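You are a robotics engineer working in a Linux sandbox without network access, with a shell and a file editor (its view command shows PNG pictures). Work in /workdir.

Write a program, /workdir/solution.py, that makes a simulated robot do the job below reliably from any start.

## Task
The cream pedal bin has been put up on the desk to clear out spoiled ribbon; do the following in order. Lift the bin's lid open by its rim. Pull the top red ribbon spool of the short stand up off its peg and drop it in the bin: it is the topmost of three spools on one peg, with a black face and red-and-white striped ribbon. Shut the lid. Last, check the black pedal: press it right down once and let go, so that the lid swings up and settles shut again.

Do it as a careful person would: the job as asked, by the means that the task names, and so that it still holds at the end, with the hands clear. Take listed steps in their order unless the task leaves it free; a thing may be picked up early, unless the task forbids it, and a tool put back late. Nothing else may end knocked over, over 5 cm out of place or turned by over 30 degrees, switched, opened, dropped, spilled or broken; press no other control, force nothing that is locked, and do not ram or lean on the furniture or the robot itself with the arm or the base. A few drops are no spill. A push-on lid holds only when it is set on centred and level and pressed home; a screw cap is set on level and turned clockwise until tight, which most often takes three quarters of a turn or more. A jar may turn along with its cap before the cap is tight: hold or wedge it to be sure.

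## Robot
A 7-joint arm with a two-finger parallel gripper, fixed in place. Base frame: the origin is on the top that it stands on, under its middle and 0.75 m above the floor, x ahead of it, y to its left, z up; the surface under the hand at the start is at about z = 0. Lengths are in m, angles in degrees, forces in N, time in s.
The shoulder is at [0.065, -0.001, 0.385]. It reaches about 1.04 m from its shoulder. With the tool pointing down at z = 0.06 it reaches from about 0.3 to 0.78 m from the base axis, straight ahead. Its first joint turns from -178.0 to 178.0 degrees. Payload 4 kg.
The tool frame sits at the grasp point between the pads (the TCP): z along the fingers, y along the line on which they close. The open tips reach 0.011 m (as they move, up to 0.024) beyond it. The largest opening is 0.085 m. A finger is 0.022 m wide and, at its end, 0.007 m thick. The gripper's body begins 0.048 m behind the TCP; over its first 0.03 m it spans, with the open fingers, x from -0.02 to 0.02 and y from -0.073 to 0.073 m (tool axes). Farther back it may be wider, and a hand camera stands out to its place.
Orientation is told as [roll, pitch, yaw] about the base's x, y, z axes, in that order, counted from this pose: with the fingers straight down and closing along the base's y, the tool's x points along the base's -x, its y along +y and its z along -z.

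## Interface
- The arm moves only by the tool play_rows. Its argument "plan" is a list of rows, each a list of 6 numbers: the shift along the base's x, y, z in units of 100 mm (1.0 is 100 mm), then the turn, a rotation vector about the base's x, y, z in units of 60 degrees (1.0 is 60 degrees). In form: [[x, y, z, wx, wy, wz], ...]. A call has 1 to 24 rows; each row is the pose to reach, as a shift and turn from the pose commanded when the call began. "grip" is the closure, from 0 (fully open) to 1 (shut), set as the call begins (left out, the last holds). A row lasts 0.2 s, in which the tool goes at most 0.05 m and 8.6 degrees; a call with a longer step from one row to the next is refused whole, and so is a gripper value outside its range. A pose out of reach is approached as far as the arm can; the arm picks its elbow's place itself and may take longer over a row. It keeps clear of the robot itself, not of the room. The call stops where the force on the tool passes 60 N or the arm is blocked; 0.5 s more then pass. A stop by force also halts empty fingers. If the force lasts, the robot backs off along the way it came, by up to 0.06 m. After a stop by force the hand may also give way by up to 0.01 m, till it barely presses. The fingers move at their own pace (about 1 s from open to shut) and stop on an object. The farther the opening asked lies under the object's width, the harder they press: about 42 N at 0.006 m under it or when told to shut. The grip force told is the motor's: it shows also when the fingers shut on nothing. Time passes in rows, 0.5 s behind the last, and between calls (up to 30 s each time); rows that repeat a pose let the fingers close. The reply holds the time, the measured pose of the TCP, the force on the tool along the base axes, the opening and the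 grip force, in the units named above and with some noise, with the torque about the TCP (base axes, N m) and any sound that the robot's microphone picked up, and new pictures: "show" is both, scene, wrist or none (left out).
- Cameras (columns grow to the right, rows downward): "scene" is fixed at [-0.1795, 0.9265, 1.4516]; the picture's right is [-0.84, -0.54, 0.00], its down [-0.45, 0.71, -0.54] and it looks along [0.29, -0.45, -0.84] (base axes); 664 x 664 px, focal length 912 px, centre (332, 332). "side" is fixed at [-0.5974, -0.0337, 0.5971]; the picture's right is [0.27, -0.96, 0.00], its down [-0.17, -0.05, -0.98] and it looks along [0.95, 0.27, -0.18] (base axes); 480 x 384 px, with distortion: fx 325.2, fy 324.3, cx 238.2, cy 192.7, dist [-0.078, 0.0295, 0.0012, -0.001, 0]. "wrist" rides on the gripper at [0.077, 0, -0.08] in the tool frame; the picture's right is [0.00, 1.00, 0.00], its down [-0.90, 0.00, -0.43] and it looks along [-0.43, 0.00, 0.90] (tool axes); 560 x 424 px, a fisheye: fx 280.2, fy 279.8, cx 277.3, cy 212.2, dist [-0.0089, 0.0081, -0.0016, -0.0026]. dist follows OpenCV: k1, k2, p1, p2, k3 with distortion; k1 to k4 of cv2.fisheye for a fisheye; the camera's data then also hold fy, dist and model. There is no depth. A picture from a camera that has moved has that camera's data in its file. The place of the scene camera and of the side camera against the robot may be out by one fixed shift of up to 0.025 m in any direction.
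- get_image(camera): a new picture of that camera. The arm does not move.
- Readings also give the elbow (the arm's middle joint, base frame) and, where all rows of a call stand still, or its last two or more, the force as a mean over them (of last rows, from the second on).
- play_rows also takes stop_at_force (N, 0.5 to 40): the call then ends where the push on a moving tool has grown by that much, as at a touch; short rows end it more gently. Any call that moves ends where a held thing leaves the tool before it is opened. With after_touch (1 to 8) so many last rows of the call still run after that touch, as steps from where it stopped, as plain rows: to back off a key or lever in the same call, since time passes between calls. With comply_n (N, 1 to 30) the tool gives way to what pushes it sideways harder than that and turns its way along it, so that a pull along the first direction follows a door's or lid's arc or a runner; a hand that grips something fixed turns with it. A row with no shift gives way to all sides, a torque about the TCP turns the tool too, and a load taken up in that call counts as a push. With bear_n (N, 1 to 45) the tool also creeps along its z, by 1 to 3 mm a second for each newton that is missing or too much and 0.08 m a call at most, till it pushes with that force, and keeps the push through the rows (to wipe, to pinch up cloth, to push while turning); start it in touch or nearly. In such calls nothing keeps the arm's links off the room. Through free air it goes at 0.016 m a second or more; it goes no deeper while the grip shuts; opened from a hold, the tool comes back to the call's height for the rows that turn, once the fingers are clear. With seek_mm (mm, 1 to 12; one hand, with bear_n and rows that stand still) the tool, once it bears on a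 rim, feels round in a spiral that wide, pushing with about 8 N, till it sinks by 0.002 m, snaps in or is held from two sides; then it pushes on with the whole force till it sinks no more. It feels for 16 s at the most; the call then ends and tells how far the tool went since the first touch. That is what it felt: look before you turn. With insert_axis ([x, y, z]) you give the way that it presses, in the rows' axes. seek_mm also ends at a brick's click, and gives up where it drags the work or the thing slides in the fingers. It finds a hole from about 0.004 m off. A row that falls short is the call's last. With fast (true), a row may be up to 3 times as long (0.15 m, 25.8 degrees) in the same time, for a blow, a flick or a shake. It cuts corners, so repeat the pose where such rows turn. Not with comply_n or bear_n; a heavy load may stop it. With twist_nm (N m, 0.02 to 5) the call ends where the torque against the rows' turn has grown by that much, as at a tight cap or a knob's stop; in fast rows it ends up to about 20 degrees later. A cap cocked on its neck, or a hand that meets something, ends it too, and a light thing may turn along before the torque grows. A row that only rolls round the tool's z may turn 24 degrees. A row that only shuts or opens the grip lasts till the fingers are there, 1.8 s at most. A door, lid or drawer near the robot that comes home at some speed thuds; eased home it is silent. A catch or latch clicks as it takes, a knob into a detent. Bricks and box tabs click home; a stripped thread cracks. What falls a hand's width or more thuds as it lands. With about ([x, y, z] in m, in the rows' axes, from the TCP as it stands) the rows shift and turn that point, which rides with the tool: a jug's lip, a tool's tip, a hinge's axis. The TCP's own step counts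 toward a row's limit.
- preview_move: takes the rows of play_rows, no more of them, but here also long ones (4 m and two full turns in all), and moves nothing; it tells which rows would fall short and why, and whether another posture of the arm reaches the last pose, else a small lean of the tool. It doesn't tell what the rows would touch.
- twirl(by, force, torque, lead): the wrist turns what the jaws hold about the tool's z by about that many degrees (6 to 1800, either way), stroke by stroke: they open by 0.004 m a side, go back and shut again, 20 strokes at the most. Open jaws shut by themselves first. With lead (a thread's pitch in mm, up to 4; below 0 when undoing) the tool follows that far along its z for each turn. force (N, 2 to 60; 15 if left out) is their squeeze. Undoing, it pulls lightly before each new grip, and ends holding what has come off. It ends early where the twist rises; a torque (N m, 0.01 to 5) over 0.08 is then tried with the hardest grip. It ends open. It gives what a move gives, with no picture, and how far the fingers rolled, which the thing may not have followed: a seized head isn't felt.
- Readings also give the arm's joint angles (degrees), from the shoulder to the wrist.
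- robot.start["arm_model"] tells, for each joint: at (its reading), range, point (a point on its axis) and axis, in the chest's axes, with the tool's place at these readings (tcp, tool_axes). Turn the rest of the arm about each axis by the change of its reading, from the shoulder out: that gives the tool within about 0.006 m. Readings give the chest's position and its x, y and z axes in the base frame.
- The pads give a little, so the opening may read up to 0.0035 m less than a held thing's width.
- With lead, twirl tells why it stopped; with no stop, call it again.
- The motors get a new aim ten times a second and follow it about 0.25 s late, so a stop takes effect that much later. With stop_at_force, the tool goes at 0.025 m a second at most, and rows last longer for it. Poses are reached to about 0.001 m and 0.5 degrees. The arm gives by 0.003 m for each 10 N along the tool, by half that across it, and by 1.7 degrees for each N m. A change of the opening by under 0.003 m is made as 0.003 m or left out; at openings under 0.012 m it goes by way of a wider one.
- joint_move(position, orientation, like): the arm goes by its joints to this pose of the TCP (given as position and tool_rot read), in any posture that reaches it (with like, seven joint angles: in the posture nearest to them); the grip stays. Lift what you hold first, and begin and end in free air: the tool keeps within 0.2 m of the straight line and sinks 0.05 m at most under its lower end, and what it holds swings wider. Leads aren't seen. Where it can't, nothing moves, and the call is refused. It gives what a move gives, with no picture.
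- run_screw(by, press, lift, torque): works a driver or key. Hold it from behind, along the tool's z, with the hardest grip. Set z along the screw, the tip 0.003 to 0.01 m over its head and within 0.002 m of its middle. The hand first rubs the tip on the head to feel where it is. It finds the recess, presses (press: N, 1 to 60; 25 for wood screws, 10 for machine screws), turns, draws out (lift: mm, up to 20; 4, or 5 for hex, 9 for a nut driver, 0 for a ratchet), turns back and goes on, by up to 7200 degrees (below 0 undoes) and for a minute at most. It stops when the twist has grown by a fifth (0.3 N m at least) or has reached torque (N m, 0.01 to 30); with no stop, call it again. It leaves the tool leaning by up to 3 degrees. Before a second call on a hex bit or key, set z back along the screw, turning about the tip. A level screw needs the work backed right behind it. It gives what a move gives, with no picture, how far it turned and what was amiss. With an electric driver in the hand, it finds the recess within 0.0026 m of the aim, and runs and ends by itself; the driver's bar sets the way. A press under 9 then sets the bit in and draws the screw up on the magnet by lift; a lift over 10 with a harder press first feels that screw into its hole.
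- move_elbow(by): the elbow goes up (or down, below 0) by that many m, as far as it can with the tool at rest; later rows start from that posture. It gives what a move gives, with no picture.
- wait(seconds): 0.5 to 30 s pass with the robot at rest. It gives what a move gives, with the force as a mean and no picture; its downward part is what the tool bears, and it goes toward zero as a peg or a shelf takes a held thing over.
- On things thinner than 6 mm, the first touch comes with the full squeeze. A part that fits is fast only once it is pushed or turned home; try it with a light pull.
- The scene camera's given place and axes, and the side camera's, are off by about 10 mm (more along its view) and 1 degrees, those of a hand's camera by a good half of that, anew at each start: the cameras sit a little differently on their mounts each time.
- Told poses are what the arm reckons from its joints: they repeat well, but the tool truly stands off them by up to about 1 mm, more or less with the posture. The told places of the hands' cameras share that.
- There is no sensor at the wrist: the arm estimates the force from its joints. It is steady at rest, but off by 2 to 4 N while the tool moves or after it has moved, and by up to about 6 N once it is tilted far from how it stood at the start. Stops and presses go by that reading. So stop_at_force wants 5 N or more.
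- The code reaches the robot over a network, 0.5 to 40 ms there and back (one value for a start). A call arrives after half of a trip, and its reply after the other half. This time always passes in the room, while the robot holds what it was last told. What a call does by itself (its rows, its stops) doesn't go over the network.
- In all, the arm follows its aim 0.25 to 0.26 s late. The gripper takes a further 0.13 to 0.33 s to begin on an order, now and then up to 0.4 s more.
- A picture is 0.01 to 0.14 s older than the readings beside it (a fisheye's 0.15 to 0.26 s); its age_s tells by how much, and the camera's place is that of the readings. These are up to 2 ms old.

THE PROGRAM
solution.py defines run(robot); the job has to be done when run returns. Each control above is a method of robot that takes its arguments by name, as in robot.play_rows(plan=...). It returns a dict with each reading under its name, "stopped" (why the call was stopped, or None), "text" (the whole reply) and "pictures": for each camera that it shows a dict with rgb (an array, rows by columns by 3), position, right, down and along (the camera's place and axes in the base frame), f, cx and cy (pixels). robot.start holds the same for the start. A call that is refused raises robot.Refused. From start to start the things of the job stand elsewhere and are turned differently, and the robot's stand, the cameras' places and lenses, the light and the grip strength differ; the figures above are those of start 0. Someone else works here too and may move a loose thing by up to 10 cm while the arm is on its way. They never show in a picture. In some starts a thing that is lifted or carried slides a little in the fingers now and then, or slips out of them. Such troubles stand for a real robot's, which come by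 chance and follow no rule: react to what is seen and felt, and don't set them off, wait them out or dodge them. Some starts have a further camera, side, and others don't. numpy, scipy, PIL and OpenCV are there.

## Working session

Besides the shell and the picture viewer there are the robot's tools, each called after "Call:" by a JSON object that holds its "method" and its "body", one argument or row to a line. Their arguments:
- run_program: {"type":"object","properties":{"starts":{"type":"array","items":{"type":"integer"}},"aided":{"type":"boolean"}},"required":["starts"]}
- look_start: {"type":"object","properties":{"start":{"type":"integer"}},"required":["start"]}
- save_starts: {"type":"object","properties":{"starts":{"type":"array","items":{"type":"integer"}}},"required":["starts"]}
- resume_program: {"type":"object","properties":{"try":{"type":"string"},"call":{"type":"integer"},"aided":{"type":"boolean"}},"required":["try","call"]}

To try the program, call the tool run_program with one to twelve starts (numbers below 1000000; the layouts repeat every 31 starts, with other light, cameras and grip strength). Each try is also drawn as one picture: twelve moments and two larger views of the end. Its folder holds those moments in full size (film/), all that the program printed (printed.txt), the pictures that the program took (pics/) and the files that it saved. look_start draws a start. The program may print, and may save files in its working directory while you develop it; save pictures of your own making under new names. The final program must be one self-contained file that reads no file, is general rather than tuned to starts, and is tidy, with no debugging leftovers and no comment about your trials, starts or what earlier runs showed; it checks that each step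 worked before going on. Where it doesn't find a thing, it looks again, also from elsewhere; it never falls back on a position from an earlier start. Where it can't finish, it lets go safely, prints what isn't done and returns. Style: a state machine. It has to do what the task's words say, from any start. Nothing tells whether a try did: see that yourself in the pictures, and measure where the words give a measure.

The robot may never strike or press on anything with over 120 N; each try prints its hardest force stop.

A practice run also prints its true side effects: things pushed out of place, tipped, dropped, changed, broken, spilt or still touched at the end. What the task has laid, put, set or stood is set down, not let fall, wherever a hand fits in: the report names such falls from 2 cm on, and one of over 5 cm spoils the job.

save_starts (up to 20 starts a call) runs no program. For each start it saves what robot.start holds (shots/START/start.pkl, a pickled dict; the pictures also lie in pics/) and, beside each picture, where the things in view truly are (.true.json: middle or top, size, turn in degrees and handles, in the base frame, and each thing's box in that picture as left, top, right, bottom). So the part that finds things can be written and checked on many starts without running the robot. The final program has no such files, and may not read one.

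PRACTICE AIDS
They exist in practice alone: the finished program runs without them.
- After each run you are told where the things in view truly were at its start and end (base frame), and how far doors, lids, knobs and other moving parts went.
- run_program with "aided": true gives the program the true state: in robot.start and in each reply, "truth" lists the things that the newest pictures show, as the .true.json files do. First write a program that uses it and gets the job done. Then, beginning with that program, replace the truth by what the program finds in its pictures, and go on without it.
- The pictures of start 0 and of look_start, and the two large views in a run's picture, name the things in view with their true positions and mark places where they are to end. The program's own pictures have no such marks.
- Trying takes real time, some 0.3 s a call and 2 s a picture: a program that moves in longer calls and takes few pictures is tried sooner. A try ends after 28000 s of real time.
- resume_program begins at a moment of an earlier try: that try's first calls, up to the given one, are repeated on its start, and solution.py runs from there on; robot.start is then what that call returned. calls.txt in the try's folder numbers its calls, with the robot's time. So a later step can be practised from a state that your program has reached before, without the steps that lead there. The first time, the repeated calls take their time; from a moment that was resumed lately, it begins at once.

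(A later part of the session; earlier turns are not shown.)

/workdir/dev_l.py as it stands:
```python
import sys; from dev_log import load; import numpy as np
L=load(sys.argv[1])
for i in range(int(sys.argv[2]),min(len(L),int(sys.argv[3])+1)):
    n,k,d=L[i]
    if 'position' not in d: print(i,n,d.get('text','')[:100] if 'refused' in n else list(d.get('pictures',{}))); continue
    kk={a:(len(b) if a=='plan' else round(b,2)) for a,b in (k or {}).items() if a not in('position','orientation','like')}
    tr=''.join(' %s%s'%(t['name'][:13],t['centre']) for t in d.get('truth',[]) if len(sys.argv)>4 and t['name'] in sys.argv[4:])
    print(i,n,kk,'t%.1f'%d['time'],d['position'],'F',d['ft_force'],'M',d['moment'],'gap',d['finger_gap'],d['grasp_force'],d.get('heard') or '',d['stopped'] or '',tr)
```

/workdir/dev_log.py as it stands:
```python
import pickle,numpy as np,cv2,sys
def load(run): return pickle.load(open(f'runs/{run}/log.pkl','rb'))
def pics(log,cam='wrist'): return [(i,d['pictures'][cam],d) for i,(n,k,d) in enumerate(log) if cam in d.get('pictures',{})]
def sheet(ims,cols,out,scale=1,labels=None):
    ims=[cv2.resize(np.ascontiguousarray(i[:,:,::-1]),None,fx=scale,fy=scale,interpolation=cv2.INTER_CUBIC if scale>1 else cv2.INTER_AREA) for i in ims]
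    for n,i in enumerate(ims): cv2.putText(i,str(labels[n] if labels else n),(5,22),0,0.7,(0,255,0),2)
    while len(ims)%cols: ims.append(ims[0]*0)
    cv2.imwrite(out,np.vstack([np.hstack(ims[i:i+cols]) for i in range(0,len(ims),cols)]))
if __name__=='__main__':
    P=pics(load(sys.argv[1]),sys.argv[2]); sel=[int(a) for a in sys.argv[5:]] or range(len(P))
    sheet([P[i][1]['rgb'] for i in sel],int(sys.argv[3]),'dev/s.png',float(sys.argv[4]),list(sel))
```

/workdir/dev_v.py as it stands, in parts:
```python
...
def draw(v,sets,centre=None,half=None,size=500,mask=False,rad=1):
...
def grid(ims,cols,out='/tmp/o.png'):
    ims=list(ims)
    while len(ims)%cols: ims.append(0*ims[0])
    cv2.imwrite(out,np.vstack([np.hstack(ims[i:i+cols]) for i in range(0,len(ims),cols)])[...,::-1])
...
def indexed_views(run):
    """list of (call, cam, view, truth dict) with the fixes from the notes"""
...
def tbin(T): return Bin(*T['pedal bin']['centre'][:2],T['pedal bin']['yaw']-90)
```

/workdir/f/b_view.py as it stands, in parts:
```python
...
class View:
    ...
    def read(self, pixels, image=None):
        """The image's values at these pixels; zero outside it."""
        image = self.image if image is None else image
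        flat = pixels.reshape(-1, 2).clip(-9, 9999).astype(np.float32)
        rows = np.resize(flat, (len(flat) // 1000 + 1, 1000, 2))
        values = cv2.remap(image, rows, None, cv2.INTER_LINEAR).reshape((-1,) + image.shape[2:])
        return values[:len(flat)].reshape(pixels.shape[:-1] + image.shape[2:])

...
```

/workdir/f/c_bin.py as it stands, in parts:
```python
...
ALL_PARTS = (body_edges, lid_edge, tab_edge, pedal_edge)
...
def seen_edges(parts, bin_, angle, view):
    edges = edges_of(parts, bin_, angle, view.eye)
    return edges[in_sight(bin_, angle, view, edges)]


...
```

Call:
{"method": "run_program", "body": {
  "starts": [200,201,202,203,204,205,206,207,208,108],
  "aided": true
}}

```text
start 200: the program ran to its end; ended at 456 s after 201 calls; force stops 0; side effects: none; picture: runs/016_start200/film.png
truly, at the start (base frame, m): pedal bin lid middle [0.269, 0.651, 0.363], turned to -0.0 degrees (shut 0.0, open 94.0); ribbon spool middle [0.606, -0.034, 0.071], turned -135.0 degrees; pedal bin middle [0.269, 0.65, 0.173], turned -143.0 degrees; pedal middle [0.179, 0.769, 0.039], turned to -0.0 degrees (shut 0.0, open 6.0); bow sticker middle [0.382, 0.113, 0.176], turned -135.0 degrees; cradle jaw middle [0.689, 0.015, 0.397], slid to -0.0 (shut 0.0, open 0.022); yellow backing card middle [0.455, 0.098, 0.176], turned -135.0 degrees; sticker pouch middle [0.475, 0.109, 0.176], turned -135.0 degrees; phone cradle middle [0.698, -0.048, 0.395], turned to 17.0 degrees (shut -90.0, open 90.0); phone holder boom middle [0.515, -0.317, 0.399], turned to 0.0 degrees (shut 0.0, open 75.0); tissue-wrapped parcel middle [0.513, 0.142, 0.134], turned -140.0 degrees; thank-you card middle [0.567, 0.19, 0.177], turned -135.0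 degrees; care card middle [0.564, 0.195, 0.176], turned -135.0 degrees; gift note card middle [0.57, 0.196, 0.176], turned -135.0 degrees; red gift box middle [0.516, 0.138, 0.131], turned -140.0 degrees; rope handle middle [0.724, 0.072, 0.222], turned to -0.0 degrees (shut 0.0, open 178.0)
truly, at the end (base frame, m): pedal bin lid middle [0.269, 0.651, 0.363], turned to -0.0 degrees (shut 0.0, open 94.0); ribbon spool middle [0.241, 0.678, 0.037], turned 110.0 degrees; pedal bin middle [0.269, 0.65, 0.173], turned -143.0 degrees; pedal middle [0.179, 0.769, 0.039], turned to -0.0 degrees (shut 0.0, open 6.0)
truly, parts that move: pedal bin lid turns from 0 (shut) to 94 (open) degrees: -0 at the start, -0 to 94 on the way, -0 at the end; pedal turns from 0 (shut) to 6 (open) degrees: -0 at the start, -0 to 6.5 on the way, -0 at the end; cradle jaw slides from 0 (shut) to 22 (open) mm: -0 at the start, -0 to -0 on the way, -0 at the end; phone cradle turns from -90 (shut) to 90 (open) degrees: 17 at the start, 17 to 17 on the way, 17 at the end; phone holder boom turns from 0 (shut) to 75 (open) degrees: 0 at the start, 0 to 0 on the way, 0 at the end; rope handle turns from 0 (shut) to 178 (open) degrees: -0 at the start, -0 to -0 on the way, -0 at the end; ribbon handle turns from 0 (shut) to 178 (open) degrees: -0 at the start, -0 to -0 on the way, -0 at the end; top right drawer of the white chest slides from 0 (shut) to 204 (open) mm: 0 at the start, 0 to 0 on the way, 0 at the end
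90   setback: the spool did not come up: the held thing left the tool
201 The job is done.

start 201: the program ran to its end; ended at 574 s after 251 calls; force stops 0; side effects: none; picture: runs/016_start201/film.png
truly, at the start (base frame, m): pedal bin lid middle [0.54, 0.249, 0.363], turned to -0.0 degrees (shut 0.0, open 94.0); ribbon spool middle [0.404, -0.453, 0.071], turned -180.0 degrees; pedal bin middle [0.541, 0.249, 0.173], turned -102.0 degrees; pedal middle [0.394, 0.279, 0.039], turned to -0.0 degrees (shut 0.0, open 6.0); bow sticker middle [0.35, -0.19, 0.176], turned 180.0 degrees; sticker pouch middle [0.413, -0.259, 0.176], turned 180.0 degrees; yellow backing card middle [0.391, -0.253, 0.176], turned 180.0 degrees; care card middle [0.537, -0.26, 0.176], turned 180.0 degrees; thank-you card middle [0.535, -0.267, 0.177], turned 180.0 degrees; gift note card middle [0.542, -0.265, 0.176], turned 180.0 degrees; tissue-wrapped parcel middle [0.463, -0.262, 0.134], turned 175.0 degrees; red gift box middle [0.463, -0.267, 0.131], turned 175.0 degrees; cradle jaw middle [0.498, -0.477, 0.397], slid to -0.0 (shut 0.0, open 0.022)
truly, at the end (base frame, m): pedal bin lid middle [0.679, 0.22, 0.475], turned to 90.8 degrees (shut 0.0, open 94.0); ribbon spool middle [0.254, -0.395, 0.013], turned -34.0 degrees; pedal bin middle [0.541, 0.248, 0.173], turned -102.0 degrees; pedal middle [0.395, 0.279, 0.039], turned to -0.0 degrees (shut 0.0, open 6.0)
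truly, parts that move: pedal bin lid turns from 0 (shut) to 94 (open) degrees: -0 at the start, -0 to 90.8 on the way, 90.8 at the end; pedal turns from 0 (shut) to 6 (open) degrees: -0 at the start, -0 to -0 on the way, -0 at the end; cradle jaw slides from 0 (shut) to 22 (open) mm: -0 at the start, -0 to -0 on the way, -0 at the end; phone holder boom turns from 0 (shut) to 75 (open) degrees: 0 at the start, 0 to 0 on the way, 0 at the end; phone cradle turns from -90 (shut) to 90 (open) degrees: 17 at the start, 17 to 17 on the way, 17 at the end; rope handle turns from 0 (shut) to 178 (open) degrees: -0 at the start, -0 to -0 on the way, -0 at the end; ribbon handle turns from 0 (shut) to 178 (open) degrees: -0 at the start, -0 to -0 on the way, -0 at the end; top right drawer of the white chest slides from 0 (shut) to 204 (open) mm: 0 at the start, 0 to 0 on the way, 0 at the end
84   setback: the spool did not come away with the hand
251   the spool is nowhere to be seen
251 Not done: the spool is not in the bin; the lid is not shut; the pedal has not been tried.

start 202: the program ran to its end; ended at 604 s after 265 calls; force stops 0; side effects: none; picture: runs/016_start202/film.png
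truly, at the start (base frame, m): pedal bin lid middle [0.31, 0.669, 0.363], turned to -0.0 degrees (shut 0.0, open 94.0); ribbon spool middle [0.606, -0.034, 0.071], turned -135.0 degrees; pedal bin middle [0.31, 0.668, 0.173], turned -146.0 degrees; pedal middle [0.226, 0.792, 0.039], turned to -0.0 degrees (shut 0.0, open 6.0); bow sticker middle [0.382, 0.113, 0.176], turned -135.0 degrees; cradle jaw middle [0.689, 0.015, 0.397], slid to -0.0 (shut 0.0, open 0.022); yellow backing card middle [0.455, 0.098, 0.176], turned -135.0 degrees; sticker pouch middle [0.475, 0.109, 0.176], turned -135.0 degrees; phone cradle middle [0.698, -0.048, 0.395], turned to 17.0 degrees (shut -90.0, open 90.0); phone holder boom middle [0.515, -0.317, 0.399], turned to 0.0 degrees (shut 0.0, open 75.0); tissue-wrapped parcel middle [0.513, 0.142, 0.134], turned -140.0 degrees; thank-you card middle [0.567, 0.19, 0.177], turned -135.0 degrees; care card middle [0.564, 0.195, 0.176], turned -135.0 degrees; gift note card middle [0.57, 0.196, 0.176], turned -135.0 degrees; red gift box middle [0.516, 0.138, 0.131], turned -140.0 degrees; rope handle middle [0.724, 0.072, 0.222], turned to -0.0 degrees (shut 0.0, open 178.0)
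truly, at the end (base frame, m): pedal bin lid middle [0.31, 0.669, 0.363], turned to -0.0 degrees (shut 0.0, open 94.0); ribbon spool middle [0.336, 0.669, 0.037], turned -13.0 degrees; pedal bin middle [0.31, 0.668, 0.173], turned -146.0 degrees; pedal middle [0.226, 0.793, 0.039], turned to -0.0 degrees (shut 0.0, open 6.0)
truly, parts that move: pedal bin lid turns from 0 (shut) to 94 (open) degrees: -0 at the start, -0 to 94 on the way, -0 at the end; pedal turns from 0 (shut) to 6 (open) degrees: -0 at the start, -0 to 6.5 on the way, -0 at the end; cradle jaw slides from 0 (shut) to 22 (open) mm: -0 at the start, -0 to -0 on the way, -0 at the end; phone cradle turns from -90 (shut) to 90 (open) degrees: 17 at the start, 17 to 17 on the way, 17 at the end; phone holder boom turns from 0 (shut) to 75 (open) degrees: 0 at the start, 0 to 0 on the way, 0 at the end; rope handle turns from 0 (shut) to 178 (open) degrees: -0 at the start, -0 to -0 on the way, -0 at the end; top right drawer of the white chest slides from 0 (shut) to 204 (open) mm: 0 at the start, 0 to 0 on the way, 0 at the end; third-row right drawer of the white chest slides from 0 (shut) to 204 (open) mm: 0 at the start, 0 to 0 on the way, 0 at the end
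55   setback: the arm finds no clear way to the lid's rim
105   setback: the arm was stopped on its way: the held thing left the tool
265 The job is done.

start 203: the program ran to its end; ended at 1098 s after 477 calls; force stops 0; side effects: none; picture: runs/016_start203/film.png
truly, at the start (base frame, m): pedal bin lid middle [0.202, 0.637, 0.363], turned to -0.0 degrees (shut 0.0, open 94.0); ribbon spool middle [0.535, -0.034, 0.071], turned -135.0 degrees; pedal bin middle [0.201, 0.638, 0.173], turned 53.0 degrees; pedal middle [0.321, 0.548, 0.039], turned to -0.0 degrees (shut 0.0, open 6.0); cradle jaw middle [0.619, 0.015, 0.397], slid to -0.0 (shut 0.0, open 0.022); phone cradle middle [0.627, -0.048, 0.395], turned to 17.0 degrees (shut -90.0, open 90.0); yellow backing card middle [0.385, 0.098, 0.176], turned -135.0 degrees; sticker pouch middle [0.404, 0.109, 0.176], turned -135.0 degrees; bow sticker middle [0.311, 0.113, 0.176], turned -135.0 degrees; phone holder boom middle [0.444, -0.317, 0.399], turned to 0.0 degrees (shut 0.0, open 75.0); thank-you card middle [0.496, 0.19, 0.177], turned -135.0 degrees; care card middle [0.493, 0.195, 0.176], turned -135.0 degrees; tissue-wrapped parcel middle [0.442, 0.142, 0.134], turned -140.0 degrees; gift note card middle [0.5, 0.196, 0.176], turned -135.0 degrees; rope handle middle [0.653, 0.072, 0.222], turned to -0.0 degrees (shut 0.0, open 178.0); red gift box middle [0.446, 0.138, 0.131], turned -140.0 degrees
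truly, at the end (base frame, m): pedal bin lid middle [0.203, 0.639, 0.363], turned to -0.0 degrees (shut 0.0, open 94.0); ribbon spool middle [0.209, 0.633, 0.037], turned -76.0 degrees; pedal bin middle [0.202, 0.639, 0.173], turned 52.0 degrees; pedal middle [0.321, 0.548, 0.039], turned to -0.0 degrees (shut 0.0, open 6.0)
truly, parts that move: pedal bin lid turns from 0 (shut) to 94 (open) degrees: -0 at the start, -0 to 89.3 on the way, -0 at the end; pedal turns from 0 (shut) to 6 (open) degrees: -0 at the start, -0 to 6.5 on the way, -0 at the end; cradle jaw slides from 0 (shut) to 22 (open) mm: -0 at the start, -0 to -0 on the way, -0 at the end; phone cradle turns from -90 (shut) to 90 (open) degrees: 17 at the start, 17 to 17 on the way, 17 at the end; phone holder boom turns from 0 (shut) to 75 (open) degrees: 0 at the start, 0 to 0 on the way, 0 at the end; rope handle turns from 0 (shut) to 178 (open) degrees: -0 at the start, -0 to -0 on the way, -0 at the end; top right drawer of the white chest slides from 0 (shut) to 204 (open) mm: 0 at the start, 0 to 0 on the way, 0 at the end; top drawer of the right five-drawer chest slides from 0 (shut) to 200 (open) mm: 0 at the start, 0 to 0 on the way, 0 at the end
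82   setback: the arm was stopped on its way: the held thing left the tool
155   setback: the spool is not where it was
226   setback: the spool is not where it was
356   setback: the lid stands at 88 degrees
416   setback: the lid stands at 8 degrees
477 The job is done.

start 204: the program ran to its end; ended at 681 s after 299 calls; force stops 0; side effects: bubble wrap was pushed out of place; bin was pushed out of place; order card was pushed out of place; picture: runs/016_start204/film.png
truly, at the start (base frame, m): pedal bin lid middle [0.21, 0.585, 0.363], turned to -0.0 degrees (shut 0.0, open 94.0); ribbon spool middle [0.606, -0.034, 0.071], turned -135.0 degrees; pedal bin middle [0.211, 0.584, 0.173], turned -133.0 degrees; pedal middle [0.101, 0.686, 0.039], turned to -0.0 degrees (shut 0.0, open 6.0); bow sticker middle [0.382, 0.113, 0.176], turned -135.0 degrees; yellow backing card middle [0.455, 0.098, 0.176], turned -135.0 degrees; cradle jaw middle [0.689, 0.015, 0.397], slid to -0.0 (shut 0.0, open 0.022); sticker pouch middle [0.475, 0.109, 0.176], turned -135.0 degrees; phone cradle middle [0.698, -0.048, 0.395], turned to 17.0 degrees (shut -90.0, open 90.0); phone holder boom middle [0.515, -0.317, 0.399], turned to 0.0 degrees (shut 0.0, open 75.0); tissue-wrapped parcel middle [0.513, 0.142, 0.134], turned -140.0 degrees; thank-you card middle [0.567, 0.19, 0.177], turned -135.0 degrees; care card middle [0.564, 0.195, 0.176], turned -135.0 degrees; gift note card middle [0.57, 0.196, 0.176], turned -135.0 degrees; red gift box middle [0.516, 0.138, 0.131], turned -140.0 degrees; rope handle middle [0.724, 0.072, 0.222], turned to -0.0 degrees (shut 0.0, open 178.0)
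truly, at the end (base frame, m): pedal bin lid middle [0.379, 0.379, 0.363], turned to -0.0 degrees (shut 0.0, open 94.0); ribbon spool middle [0.457, 0.355, 0.037], turned 83.0 degrees; pedal bin middle [0.379, 0.378, 0.173], turned -128.0 degrees; pedal middle [0.262, 0.471, 0.039], turned to -0.0 degrees (shut 0.0, open 6.0); order card middle [0.269, 0.324, 0.0], turned -167.0 degrees
truly, parts that move: pedal bin lid turns from 0 (shut) to 94 (open) degrees: -0 at the start, -0 to 94 on the way, -0 at the end; pedal turns from 0 (shut) to 6 (open) degrees: -0 at the start, -0 to -0 on the way, -0 at the end; cradle jaw slides from 0 (shut) to 22 (open) mm: -0 at the start, -0 to -0 on the way, -0 at the end; phone cradle turns from -90 (shut) to 90 (open) degrees: 17 at the start, 17 to 17 on the way, 17 at the end; phone holder boom turns from 0 (shut) to 75 (open) degrees: 0 at the start, 0 to 0 on the way, 0 at the end; rope handle turns from 0 (shut) to 178 (open) degrees: -0 at the start, -0 to -0 on the way, -0 at the end; top right drawer of the white chest slides from 0 (shut) to 204 (open) mm: 0 at the start, 0 to 0 on the way, 0 at the end; third-row right drawer of the white chest slides from 0 (shut) to 204 (open) mm: 0 at the start, 0 to 0 on the way, 0 at the end
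57   setback: the bin is not where it was
138   setback: the lid stands at 51 degrees
152   setback: the bin is not where it seemed to be
166   setback: the bin is not where it seemed to be
209   setback: the lid stands at 78 degrees
235   setback: the lid stands at 77 degrees
250   setback: the bin is not where it seemed to be
272   setback: the lid stands at 87 degrees
298   setback: the lid stands at 87 degrees
299 Not done: the lid is not shut; the pedal has not been tried.

start 205: the program ran to its end; ended at 414 s after 182 calls; force stops 0; side effects: none; picture: runs/016_start205/film.png
truly, at the start (base frame, m): pedal bin lid middle [0.233, 0.583, 0.363], turned to -0.0 degrees (shut 0.0, open 94.0); ribbon spool middle [0.606, -0.034, 0.071], turned -135.0 degrees; pedal bin middle [0.234, 0.583, 0.173], turned -51.0 degrees; pedal middle [0.117, 0.49, 0.039], turned to -0.0 degrees (shut 0.0, open 6.0); bow sticker middle [0.382, 0.113, 0.176], turned -135.0 degrees; cradle jaw middle [0.689, 0.015, 0.397], slid to -0.0 (shut 0.0, open 0.022); yellow backing card middle [0.455, 0.098, 0.176], turned -135.0 degrees; sticker pouch middle [0.475, 0.109, 0.176], turned -135.0 degrees; phone cradle middle [0.698, -0.048, 0.395], turned to 17.0 degrees (shut -90.0, open 90.0); phone holder boom middle [0.515, -0.317, 0.399], turned to 0.0 degrees (shut 0.0, open 75.0); tissue-wrapped parcel middle [0.513, 0.142, 0.134], turned -140.0 degrees; thank-you card middle [0.567, 0.19, 0.177], turned -135.0 degrees; care card middle [0.564, 0.195, 0.176], turned -135.0 degrees; gift note card middle [0.57, 0.196, 0.176], turned -135.0 degrees; red gift box middle [0.516, 0.138, 0.131], turned -140.0 degrees; rope handle middle [0.724, 0.072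, 0.222], turned to -0.0 degrees (shut 0.0, open 178.0)
truly, at the end (base frame, m): pedal bin lid middle [0.233, 0.583, 0.363], turned to -0.0 degrees (shut 0.0, open 94.0); ribbon spool middle [0.219, 0.618, 0.037], turned 143.0 degrees; pedal bin middle [0.234, 0.583, 0.173], turned -51.0 degrees; pedal middle [0.117, 0.49, 0.039], turned to -0.0 degrees (shut 0.0, open 6.0); bow sticker middle [0.382, 0.113, 0.176], turned -135.0 degrees
truly, parts that move: pedal bin lid turns from 0 (shut) to 94 (open) degrees: -0 at the start, -0 to 94 on the way, -0 at the end; pedal turns from 0 (shut) to 6 (open) degrees: -0 at the start, -0 to 6.5 on the way, -0 at the end; cradle jaw slides from 0 (shut) to 22 (open) mm: -0 at the start, -0 to -0 on the way, -0 at the end; phone cradle turns from -90 (shut) to 90 (open) degrees: 17 at the start, 17 to 17 on the way, 17 at the end; phone holder boom turns from 0 (shut) to 75 (open) degrees: 0 at the start, 0 to 0 on the way, 0 at the end; rope handle turns from 0 (shut) to 178 (open) degrees: -0 at the start, -0 to -0 on the way, -0 at the end; ribbon handle turns from 0 (shut) to 178 (open) degrees: -0 at the start, -0 to -0 on the way, -0 at the end
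92   setback: the bin is not where it was
182 The job is done.

start 206: the program ran to its end; ended at 380 s after 168 calls; force stops 0; side effects: none; picture: runs/016_start206/film.png
truly, at the start (base frame, m): pedal bin lid middle [0.475, 0.294, 0.363], turned to -0.0 degrees (shut 0.0, open 94.0); ribbon spool middle [0.354, -0.403, 0.071], turned -180.0 degrees; pedal bin middle [0.475, 0.295, 0.173], turned 8.0 degrees; pedal middle [0.496, 0.147, 0.039], turned to -0.0 degrees (shut 0.0, open 6.0); bow sticker middle [0.3, -0.14, 0.176], turned 180.0 degrees; sticker pouch middle [0.363, -0.209, 0.176], turned 180.0 degrees; yellow backing card middle [0.341, -0.203, 0.176], turned 180.0 degrees; care card middle [0.487, -0.21, 0.176], turned 180.0 degrees; thank-you card middle [0.485, -0.217, 0.177], turned 180.0 degrees; gift note card middle [0.492, -0.215, 0.176], turned 180.0 degrees; cradle jaw middle [0.448, -0.427, 0.397], slid to -0.0 (shut 0.0, open 0.022); tissue-wrapped parcel middle [0.414, -0.212, 0.134], turned 175.0 degrees; red gift box middle [0.413, -0.217, 0.131], turned 175.0 degrees; phone cradle middle [0.41, -0.478, 0.395], turned to 17.0 degrees (shut -90.0, open 90.0); pink box's lid middle [0.438, -0.211, 0.073], turned -127.0 degrees; rope handle middle [0.513, -0.411, 0.222], turned to -0.0 degrees (shut 0.0, open 178.0)
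truly, at the end (base frame, m): pedal bin lid middle [0.471, 0.297, 0.363], turned to -0.0 degrees (shut 0.0, open 94.0); ribbon spool middle [0.497, 0.304, 0.037], turned -15.0 degrees; pedal bin middle [0.471, 0.298, 0.173], turned 8.0 degrees; pedal middle [0.492, 0.15, 0.039], turned to -0.0 degrees (shut 0.0, open 6.0)
truly, parts that move: pedal bin lid turns from 0 (shut) to 94 (open) degrees: -0 at the start, -0 to 91 on the way, -0 at the end; pedal turns from 0 (shut) to 6 (open) degrees: -0 at the start, -0 to 6.5 on the way, -0 at the end; cradle jaw slides from 0 (shut) to 22 (open) mm: -0 at the start, -0 to -0 on the way, -0 at the end; phone cradle turns from -90 (shut) to 90 (open) degrees: 17 at the start, 17 to 17 on the way, 17 at the end; rope handle turns from 0 (shut) to 178 (open) degrees: -0 at the start, -0 to -0 on the way, -0 at the end; phone holder boom turns from 0 (shut) to 75 (open) degrees: 0 at the start, 0 to 0 on the way, 0 at the end; top right drawer of the white chest slides from 0 (shut) to 204 (open) mm: 0 at the start, 0 to 0 on the way, 0 at the end; third-row right drawer of the white chest slides from 0 (shut) to 204 (open) mm: 0 at the start, 0 to 0 on the way, 0 at the end
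92   setback: the bin is not where it was
168 The job is done.

start 207: the program ran to its end; ended at 406 s after 185 calls; force stops 0; side effects: none; picture: runs/016_start207/film.png
truly, at the start (base frame, m): pedal bin lid middle [0.226, 0.618, 0.363], turned to -0.0 degrees (shut 0.0, open 94.0); ribbon spool middle [0.57, -0.07, 0.071], turned -135.0 degrees; pedal bin middle [0.227, 0.617, 0.173], turned -137.0 degrees; pedal middle [0.125, 0.728, 0.039], turned to -0.0 degrees (shut 0.0, open 6.0); cradle jaw middle [0.654, -0.02, 0.397], slid to -0.0 (shut 0.0, open 0.022); bow sticker middle [0.347, 0.078, 0.176], turned -135.0 degrees; yellow backing card middle [0.42, 0.062, 0.176], turned -135.0 degrees; sticker pouch middle [0.44, 0.073, 0.176], turned -135.0 degrees; phone cradle middle [0.663, -0.084, 0.395], turned to 17.0 degrees (shut -90.0, open 90.0); thank-you card middle [0.532, 0.154, 0.177], turned -135.0 degrees; care card middle [0.528, 0.16, 0.176], turned -135.0 degrees; gift note card middle [0.535, 0.16, 0.176], turned -135.0 degrees; tissue-wrapped parcel middle [0.478, 0.107, 0.134], turned -140.0 degrees; red gift box middle [0.481, 0.103, 0.131], turned -140.0 degrees; phone holder boom middle [0.48, -0.352, 0.399], turned to 0.0 degrees (shut 0.0, open 75.0); rope handle middle [0.689, 0.037, 0.222], turned to -0.0 degrees (shut 0.0, open 178.0)
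truly, at the end (base frame, m): pedal bin lid middle [0.226, 0.618, 0.363], turned to -0.0 degrees (shut 0.0, open 94.0); ribbon spool middle [0.229, 0.635, 0.037], turned 54.0 degrees; pedal bin middle [0.227, 0.617, 0.173], turned -137.0 degrees; pedal middle [0.126, 0.728, 0.039], turned to -0.0 degrees (shut 0.0, open 6.0)
truly, parts that move: pedal bin lid turns from 0 (shut) to 94 (open) degrees: -0 at the start, -0 to 91.6 on the way, -0 at the end; pedal turns from 0 (shut) to 6 (open) degrees: -0 at the start, -0 to 6.5 on the way, -0 at the end; cradle jaw slides from 0 (shut) to 22 (open) mm: -0 at the start, -0 to -0 on the way, -0 at the end; phone cradle turns from -90 (shut) to 90 (open) degrees: 17 at the start, 17 to 17 on the way, 17 at the end; phone holder boom turns from 0 (shut) to 75 (open) degrees: 0 at the start, 0 to 0 on the way, 0 at the end; rope handle turns from 0 (shut) to 178 (open) degrees: -0 at the start, -0 to -0 on the way, -0 at the end; top right drawer of the white chest slides from 0 (shut) to 204 (open) mm: 0 at the start, 0 to 0 on the way, 0 at the end; ribbon handle turns from 0 (shut) to 178 (open) degrees: -0 at the start, -0 to -0 on the way, -0 at the end
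122   setback: the bin is not where it was
185 The job is done.

start 208: the program ran to its end; ended at 229 s after 89 calls; force stops 0; side effects: ribbon spool is still touched; picture: runs/016_start208/film.png
truly, at the start (base frame, m): pedal bin lid middle [0.243, 0.631, 0.363], turned to -0.0 degrees (shut 0.0, open 94.0); ribbon spool middle [0.606, -0.034, 0.071], turned -135.0 degrees; pedal bin middle [0.244, 0.63, 0.173], turned -132.0 degrees; pedal middle [0.132, 0.73, 0.039], turned to -0.0 degrees (shut 0.0, open 6.0); bow sticker middle [0.382, 0.113, 0.176], turned -135.0 degrees; cradle jaw middle [0.689, 0.015, 0.397], slid to -0.0 (shut 0.0, open 0.022); yellow backing card middle [0.455, 0.098, 0.176], turned -135.0 degrees; sticker pouch middle [0.475, 0.109, 0.176], turned -135.0 degrees; phone cradle middle [0.698, -0.048, 0.395], turned to 17.0 degrees (shut -90.0, open 90.0); phone holder boom middle [0.515, -0.317, 0.399], turned to 0.0 degrees (shut 0.0, open 75.0); tissue-wrapped parcel middle [0.513, 0.142, 0.134], turned -140.0 degrees; thank-you card middle [0.567, 0.19, 0.177], turned -135.0 degrees; care card middle [0.564, 0.195, 0.176], turned -135.0 degrees; gift note card middle [0.57, 0.196, 0.176], turned -135.0 degrees; red gift box middle [0.516, 0.138, 0.131], turned -140.0 degrees; rope handle middle [0.724, 0.072, 0.222], turned to -0.0 degrees (shut 0.0, open 178.0)
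truly, at the end (base frame, m): pedal bin lid middle [0.35, 0.535, 0.475], turned to 91.4 degrees (shut 0.0, open 94.0); ribbon spool middle [0.457, -0.024, 0.497], turned -135.0 degrees; pedal bin middle [0.244, 0.63, 0.173], turned -132.0 degrees; pedal middle [0.132, 0.73, 0.039], turned to -0.0 degrees (shut 0.0, open 6.0); cradle jaw middle [0.689, 0.015, 0.397], slid to -0.0 (shut 0.0, open 0.022); phone cradle middle [0.698, -0.048, 0.395], turned to 17.0 degrees (shut -90.0, open 90.0); phone holder boom middle [0.515, -0.317, 0.399], turned to 0.0 degrees (shut 0.0, open 75.0); yellow backing card middle [0.455, 0.098, 0.176], turned -135.0 degrees; sticker pouch middle [0.475, 0.109, 0.176], turned -135.0 degrees; bow sticker middle [0.382, 0.113, 0.176], turned -135.0 degrees; sticky note block middle [0.791, -0.243, 0.456], turned -135.0 degrees; rope handle middle [0.724, 0.072, 0.222], turned to -0.0 degrees (shut 0.0, open 178.0); thank-you card middle [0.567, 0.19, 0.177], turned -135.0 degrees; sticky note block middle [0.791, -0.243, 0.414], turned -135.0 degrees; care card middle [0.564, 0.195, 0.176], turned -135.0 degrees; tissue-wrapped parcel middle [0.513, 0.143, 0.134], turned -140.0 degrees
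truly, parts that move: pedal bin lid turns from 0 (shut) to 94 (open) degrees: -0 at the start, -0 to 91.4 on the way, 91.4 at the end; pedal turns from 0 (shut) to 6 (open) degrees: -0 at the start, -0 to -0 on the way, -0 at the end; cradle jaw slides from 0 (shut) to 22 (open) mm: -0 at the start, -0 to -0 on the way, -0 at the end; phone cradle turns from -90 (shut) to 90 (open) degrees: 17 at the start, 17 to 17 on the way, 17 at the end; phone holder boom turns from 0 (shut) to 75 (open) degrees: 0 at the start, 0 to 0 on the way, 0 at the end; rope handle turns from 0 (shut) to 178 (open) degrees: -0 at the start, -0 to -0 on the way, -0 at the end; top right drawer of the white chest slides from 0 (shut) to 204 (open) mm: 0 at the start, 0 to 0 on the way, 0 at the end; third-row right drawer of the white chest slides from 0 (shut) to 204 (open) mm: 0 at the start, 0 to 0 on the way, 0 at the end
89 Not done: the spool is not in the bin; the lid is not shut; the pedal has not been tried; the hand still holds the spool.

start 108: the program ran to its end; ended at 354 s after 151 calls; force stops 0; side effects: none; picture: runs/016_start108/film.png
truly, at the start (base frame, m): pedal bin lid middle [0.54, 0.249, 0.363], turned to -0.0 degrees (shut 0.0, open 94.0); ribbon spool middle [0.404, -0.453, 0.071], turned -180.0 degrees; pedal bin middle [0.541, 0.249, 0.173], turned -102.0 degrees; pedal middle [0.394, 0.279, 0.039], turned to -0.0 degrees (shut 0.0, open 6.0); bow sticker middle [0.35, -0.19, 0.176], turned 180.0 degrees; sticker pouch middle [0.413, -0.259, 0.176], turned 180.0 degrees; yellow backing card middle [0.391, -0.253, 0.176], turned 180.0 degrees; care card middle [0.537, -0.26, 0.176], turned 180.0 degrees; thank-you card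 middle [0.535, -0.267, 0.177], turned 180.0 degrees; gift note card middle [0.542, -0.265, 0.176], turned 180.0 degrees; tissue-wrapped parcel middle [0.463, -0.262, 0.134], turned 175.0 degrees; red gift box middle [0.463, -0.267, 0.131], turned 175.0 degrees; cradle jaw middle [0.498, -0.477, 0.397], slid to -0.0 (shut 0.0, open 0.022)
truly, at the end (base frame, m): pedal bin lid middle [0.54, 0.247, 0.363], turned to -0.0 degrees (shut 0.0, open 94.0); ribbon spool middle [0.543, 0.217, 0.037], turned -77.0 degrees; pedal bin middle [0.541, 0.247, 0.173], turned -101.0 degrees; pedal middle [0.394, 0.276, 0.039], turned to -0.0 degrees (shut 0.0, open 6.0)
truly, parts that move: pedal bin lid turns from 0 (shut) to 94 (open) degrees: -0 at the start, -0 to 90.8 on the way, -0 at the end; pedal turns from 0 (shut) to 6 (open) degrees: -0 at the start, -0 to 6.5 on the way, -0 at the end; cradle jaw slides from 0 (shut) to 22 (open) mm: -0 at the start, -0 to -0 on the way, -0 at the end; phone holder boom turns from 0 (shut) to 75 (open) degrees: 0 at the start, 0 to 0 on the way, 0 at the end; phone cradle turns from -90 (shut) to 90 (open) degrees: 17 at the start, 17 to 17 on the way, 17 at the end; rope handle turns from 0 (shut) to 178 (open) degrees: -0 at the start, -0 to -0 on the way, -0 at the end; top right drawer of the white chest slides from 0 (shut) to 204 (open) mm: 0 at the start, 0 to 0 on the way, 0 at the end; third-row right drawer of the white chest slides from 0 (shut) to 204 (open) mm: 0 at the start, 0 to 0 on the way, 0 at the end
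151 The job is done.
```

```bash
cd /workdir; cat runs/016_start204/notes.txt | grep -v "disc\|scene" | cut -c1-150 | head -60; python3 - <<'E'
from dev_log import load
import numpy as np
L=load('016_start204'); last=None
for i,(n,k,d) in enumerate(L):
    for t in d.get('truth',[]):
        if t['name']=='pedal bin' and 'position' in d:
            c=np.array(t['centre'])
            if last is not None and np.linalg.norm(c-last)>0.004: print(i,n,d['position'],d['ft_force'],c,t['yaw'],d.get('stopped'))
            last=c
E
```

```text
   # 0 hook open_lid /workdir/runs/016_start204
survey
find bin
   # 23 rough [0.203 0.593 0.   ] 135.0 0.0
   # 36 bin [0.2113 0.5837 0.    ] 137.0 0.0 [0.79, 0.7, 0.78] 0.923 [ -0.4  -4.   -2.8 -13.   -0.9   0.1]
find spool
open lid
   # 51 BELIEF moved
   # 54 LidByEdges -1 [-12. -12.] 1.027
   # 57 check [0.0017 0.0041] 0.0 0.18 [0.2, 0.07] [0.146  0.5593 0.    ] 146.9
  setback: the bin is not where it was
recover
find bin
   # 58 rough [0.211 0.584 0.   ] 135.0 0.0
   # 71 bin [0.2115 0.5839 0.    ] 137.0 0.0 [0.85, 0.75, 0.72] 0.923 [ -0.3  -4.1  -2.7 -13.1  -1.1   0.2]
open lid
   # 73 LidByEdges 1 [-13. -12.] 1.014
   # 76 check [0.0005 0.0003] 0.0 0.879 [0.87, 0.83] [0.2111 0.584  0.    ] 136.9
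   # 79 arc [-4.3, -0.3, 2.7] 0.074 None
   # 84 check [0.0054 0.0034] 89.0 0.739 [0.73, 0.58] [0.2153 0.5819 0.    ] 137.5
pick spool
   # 90 spool [-318.75   33.43    0.1    -0.1    -0.01] 0.777
   # 98 gap 0.068
   # 99 gap 0.068 None
   # 100 hold 0.068
drop spool
   # 105 drop [ 199.79    2.5  -124.21    0.      0.01   -0.04] 1.055 0.068
   # 108 check [0.0014 0.002 ] 87.0 0.72 [0.76, 0.43] [0.2152 0.5813 0.    ] 136.9
   # 110 heard thud
   # 112 hold 0.0
shut lid
   # 118 LidByEdges -1 [-15.  12.] 1.001
   # 121 check [0.0013 0.0016] 88.0 0.794 [0.75, 0.83] [0.216  0.5801 0.    ] 136.7
   # 124 arc [-2.2, -1.5, 0.1] 0.074 None
   # 125 home [-3.2, -1.5, 1.2] stopped in row 8: the force on the tool changed by as much as was asked; the commanded pose now lies on the row's line
   # 126 heard thud
   # 130 check [0.0014 0.0008] 0.0 0.863 [0.86, 0.72] [0.217  0.5797 0.    ] 136.8
press pedal
   # 135 pedal [71.86 31.54 16.08  0.02  0.06 -0.03] 0.809
   # 138 check [0.0002 0.0007] 51.0 0.735 [0.68, 0.76] [0.217  0.5803 0.    ] 136.8
  setback: the lid stands at 51 degrees
recover
find bin
   # 139 rough [0.677 0.249 0.   ] 111.0 92.0
   # 143 heard click
  setback: the bin is not where it seemed to be
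recover
find bin
   # 153 rough [0.677 0.249 0.   ] 111.0 92.0
   # 155 heard click
  setback: the bin is not where it seemed to be
recover
find bin
   # 167 rough [0.309 0.451 0.   ] 150.0 92.0
   # 180 bin [0.3082 0.4518 0.    ] 148.4 79.0 [0.87, 0.76, 0.71] 0.878 [  0.1  -4.3  -2.7 -13.4  -1.5   0.6]
shut lid
   # 185 LidByFaces 1 [71. 27.  1.] 1.025
   # 188 check [0.0022 0.0017] 79.0 0.72 [0.77, 0.53] [0.3067 0.4523 0.    ] 148.0
   # 191 arc [-1.6, -0.7, -0.3] 0.031 None
   # 192 home [-0.6, -0.4, 0.0] None
141 joint_move [0.2787, 0.6424, 0.421] [-5.4, 5.8, 0.8] [0.33  0.5   0.173] -145.0 None
142 joint_move [0.435, 0.4912, 0.5189] [-4.4, 2.6, 3.8] [0.388 0.448 0.206] -148.0 None
143 joint_move [0.5079, 0.3204, 0.6126] [-3.2, 2.9, 0.4] [0.36  0.465 0.195] -145.0 None
144 wait [0.5072, 0.3193, 0.615] [-1.7, 3.2, 3.7] [0.359 0.471 0.193] -145.0 None
146 joint_move [0.5193, 0.336, 0.6203] [-4.4, -2.5, 16.3] [0.342 0.46  0.188] -133.0 None
147 joint_move [0.5354, 0.3555, 0.6212] [-3.1, -2.7, 22.3] [0.335 0.449 0.185] -122.0 None
150 joint_move [0.5888, 0.2979, 0.5941] [1.5, -3.4, 28.7] [0.352 0.431 0.196] -121.0 None
155 joint_move [0.551, 0.3117, 0.6079] [0.3, -0.8, -1.2] [0.308 0.452 0.173] -122.0 None
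239 joint_move [0.3555, 0.4741, 0.4639] [-6.8, 4.3, 2.1] [0.415 0.393 0.19 ] -123.0 None
240 joint_move [0.4901, 0.286, 0.6023] [-2.5, 2.9, -1.8] [0.396 0.385 0.176] -134.0 None
243 joint_move [0.4972, 0.3285, 0.5926] [0.5, -1.3, -0.1] [0.395 0.389 0.174] -133.0 None
247 joint_move [0.5252, 0.3543, 0.5758] [3.1, 3.6, 10.3] [0.403 0.377 0.175] -139.0 None
248 joint_move [0.5458, 0.3343, 0.5765] [6.2, 2.6, 14.7] [0.411 0.365 0.175] -146.0 None
252 joint_move [0.3565, 0.4702, 0.5601] [-0.1, -1.1, -0.7] [0.379 0.378 0.173] -128.0 None
```

```bash
cd /workdir; python3 dev_l.py 016_start204 130 142 'pedal bin lid' 'pedal' | cut -c1-230; export OMP_NUM_THREADS=1; cat > /tmp/t9.py <<'E'
exec(open('dev_v.py').read())
I=indexed_views('016_start204'); ims=[]
for i,c,f,T in I:
    if i in (137,138,139):
        v=f(); B=tbin(T); print(i,T['pedal bin lid']['now'],T['pedal']['now'])
        ims.append(draw(v,[seen_edges(ALL_PARTS,B,T['pedal bin lid']['now'],v)[:,:3]],B.centre+0.25*Z,0.4,450,mask=True))
grid(ims,3)
E
python3 /tmp/t9.py
```

```text
130 get_image ['wrist']
131 play_rows {'plan': 1, 'grip': 1.0} t329.4 [0.1327, 0.6583, 0.4456] F [-1.0, -0.8, 0.1] M [0.12, -0.11, -0.29] gap 0.0 27.0    pedal bin lid[0.215, 0.581, 0.363] pedal[0.107, 0.683, 0.039]
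132 joint_move {} t331.8 [0.103, 0.6598, 0.4327] F [-1.0, 0.4, 0.0] M [0.03, -0.14, 0.0] gap 0.0 27.7    pedal bin lid[0.215, 0.581, 0.363] pedal[0.107, 0.683, 0.039]
133 joint_move {} t334.1 [0.0732, 0.6665, 0.429] F [0.3, -0.5, -0.5] M [0.1, 0.0, 0.1] gap 0.0 26.9    pedal bin lid[0.215, 0.581, 0.363] pedal[0.107, 0.683, 0.039]
134 joint_move {} t336.4 [0.0732, 0.6916, 0.3649] F [0.6, -1.1, -0.2] M [0.33, 0.2, 0.12] gap 0.0 27.8    pedal bin lid[0.215, 0.581, 0.363] pedal[0.107, 0.683, 0.039]
135 joint_move {} t338.7 [0.0535, 0.7295, 0.3214] F [-0.5, 0.8, 0.9] M [-0.01, -0.02, 0.13] gap 0.0 28.0    pedal bin lid[0.215, 0.581, 0.363] pedal[0.107, 0.683, 0.039]
136 wait {'seconds': 0.5} t339.7 [0.0539, 0.7294, 0.3218] F [-0.7, 0.4, 0.8] M [0.03, -0.12, 0.11] gap 0.0 27.8    pedal bin lid[0.215, 0.581, 0.363] pedal[0.107, 0.683, 0.039]
137 get_image ['scene']
138 get_image ['wrist']
139 get_image ['scene']
140 play_rows {'plan': 1, 'grip': 0.0} t343.9 [0.0538, 0.7295, 0.3223] F [-0.8, 0.2, 0.7] M [0.09, -0.1, 0.09] gap 0.0848 0.1    pedal bin lid[0.215, 0.581, 0.363] pedal[0.107, 0.683, 0.039]
141 joint_move {} t346.7 [0.2787, 0.6424, 0.421] F [-5.4, 5.8, 0.8] M [0.14, -0.08, -0.24] gap 0.0852 1.1    pedal bin lid[0.334, 0.494, 0.397] pedal[0.243, 0.623, 0.039]
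142 joint_move {} t349.4 [0.435, 0.4912, 0.5189] F [-4.4, 2.6, 3.8] M [-0.18, -0.22, -0.22] gap 0.0852 2.0    pedal bin lid[0.462, 0.361, 0.432] pedal[0.284, 0.605, 0.137]
137 -0.0 -0.0
138 -0.0 -0.0
139 -0.0 -0.0
```

View /tmp/o.png

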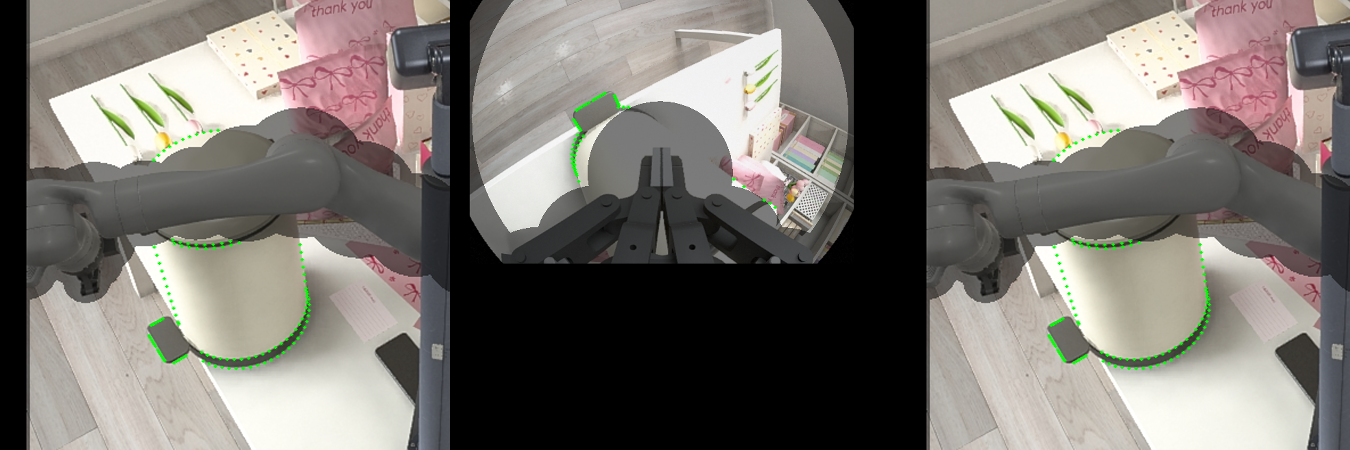

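```bash
cd /workdir; echo 203; grep -v "scene\|^find\|^recover\|^survey\|rough" runs/016_start203/notes.txt | awk '/disc/{ if ($NF>0.03 && $(NF-1)>0.6) print; next} {print}' | cut -c1-130 | sed -n '9,70p'; echo 201; grep "SLIP" runs/016_start201/notes.txt;  grep "disc \[ 0.2[456].* -0.[34]" runs/016_start201/notes.txt | head; echo 202; grep "SLIP\|spool \[" runs/016_start202/notes.txt
```

```text
203
   # 63 check [0.0012 0.0009] 89.0 0.846 [0.82, 0.82] [0.2019 0.6394 0.    ] 323.0
pick spool
   # 67 spool [42.81 33.21  0.1  -0.08 -0.11] 0.729
   # 70 disc [ 0.5337 -0.0338  0.084 ] 0.829 0.117
   # 73 disc [ 0.5342 -0.0335  0.0839] 0.814 0.117
   # 75 gap 0.068
   # 76 gap 0.068 None
   # 77 hold 0.068
drop spool
   # 80 heard thud
   # 82 SLIP at [0.417 0.409 0.557]
  setback: the arm was stopped on its way: the held thing left the tool
   # 83 hold 0.0
   # 100 bin [0.2026 0.6396 0.    ] 322.5 91.0 [0.7, 0.7, 0.69] 0.899 [ 7.7  2.4 -9.5 -5.9 -4.2 -8.4]
   # 133 bin [0.203  0.6395 0.    ] 322.6 89.0 [0.73, 0.73, 0.72] 0.926 [ 8.9  2.3 -9.  -5.3 -6.  -5.9]
   # 134 disc [0.3762 0.3564 0.0312] 0.928 0.043
   # 151 disc [0.3759 0.3571 0.0267] 0.96 0.057
pick spool
   # 152 spool [245.52   0.     0.02  -0.14  -0.13] 0.507
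  setback: the spool is not where it was
   # 166 bin [0.2024 0.6399 0.    ] 322.7 81.0 [0.69, 0.67, 0.63] 0.869 [ 8.4  3.4 -7.1 -3.9 -5.2 -7.5]
   # 202 bin [0.2023 0.6407 0.    ] 322.6 91.0 [0.73, 0.75, 0.65] 0.895 [ 8.   2.4 -9.1 -4.7 -6.  -7.3]
   # 203 disc [0.3758 0.3578 0.0316] 0.93 0.041
   # 221 disc [0.3756 0.3562 0.0276] 0.96 0.056
pick spool
   # 223 spool [-121.94    0.      0.02   -0.13   -0.14] 0.3
  setback: the spool is not where it was
   # 237 bin [0.2018 0.6397 0.    ] 322.9 92.0 [0.7, 0.72, 0.7] 0.919 [ 7.6  3.5 -9.5 -4.1 -5.8 -7.3]
   # 270 bin [0.2023 0.6405 0.    ] 322.9 88.0 [0.69, 0.72, 0.68] 0.878 [ 8.4  1.6 -7.4 -5.7 -5.3 -8.6]
   # 271 disc [ 0.5346 -0.0343  0.0586] 1.0 0.094
   # 271 disc [ 0.5352 -0.0342  0.057 ] 0.983 0.095
   # 271 disc [ 0.5352 -0.0342  0.0575] 0.983 0.093
   # 271 disc [ 0.535  -0.0342  0.0579] 0.996 0.094
   # 271 disc [ 0.5348 -0.0343  0.0582] 1.0 0.094
   # 271 disc [ 0.5347 -0.0343  0.0585] 0.996 0.093
   # 330 bin [0.2025 0.6399 0.    ] 322.9 46.0 [0.52, 0.51, 0.53] 0.545 [ 8.3  2.7 -7.3 -4.8 -4.5 -8.2]
   # 331 disc [0.3763 0.357  0.0276] 0.922 0.031
   # 345 disc [0.3757 0.3568 0.0285] 0.96 0.06
open lid
   # 353 LidByFaces -1 [82.  4. -0.] 1.047
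   # 356 check [0.0001 0.0004] 88.0 0.768 [0.77, 0.66] [0.2026 0.6402 0.    ] 322.9
  setback: the lid stands at 88 degrees
   # 370 bin [0.2028 0.6398 0.    ] 322.6 92.0 [0.68, 0.74, 0.72] 0.828 [ 8.3  2.5 -7.2 -5.  -4.5 -8.1]
pick spool
   # 372 spool [234.63   0.     0.05  -0.1   -0.15] 0.25
   # 375 disc [0.376  0.3552 0.0284] 0.857 0.076
   # 378 disc [0.3758 0.355  0.0284] 0.8 0.098
   # 380 gap 0.068
   # 381 gap 0.068 None
   # 382 hold 0.068
drop spool
   # 384 drop [276.32  17.79  -2.02  -0.     0.01  -0.04] 1.016 0.068
   # 387 check [0.0002 0.0003] 92.0 0.686 [0.72, 0.4] [0.2027 0.6396 0.    ] 322.6
   # 389 heard thud
   # 391 hold 0.0
shut lid
   # 395 LidByEdges 1 [ 82. 159.] 1.145
   # 398 check [0.0003 0.0001] 92.0 0.698 [0.68, 0.63] [0.2029 0.6397 0.    ] 322.5
   # 401 arc [1.9, 1.2, -4.5] 0.064 stopped in row 14: the held thing left the tool; the commanded pose is now the measured one
   # 402 heard thud
   # 406 check [0.0059 0.0042] 0.0 0.795 [0.76, 0.78] [0.1977 0.643  0.    ] 322.2
press pedal
201
   # 82 SLIP at [ 0.362 -0.455  0.215]
   # 139 disc [ 0.2554 -0.3918  0.0255] 0.812 0.012
   # 139 disc [ 0.2554 -0.3916  0.0258] 0.823 0.012
   # 139 disc [ 0.2554 -0.3915  0.0264] 0.789 0.012
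   # 190 disc [ 0.2547 -0.3932  0.024 ] 0.766 -0.0
   # 190 disc [ 0.2547 -0.3932  0.0234] 0.74 -0.0
   # 251 disc [ 0.255  -0.3942  0.025 ] 0.712 -0.0
202
   # 91 spool [43.73 36.61  0.09 -0.09  0.1 ] 0.761
   # 105 SLIP at [0.355 0.302 0.477]
   # 177 spool [303.65   0.9    0.04  -0.12  -0.05] 0.562
```

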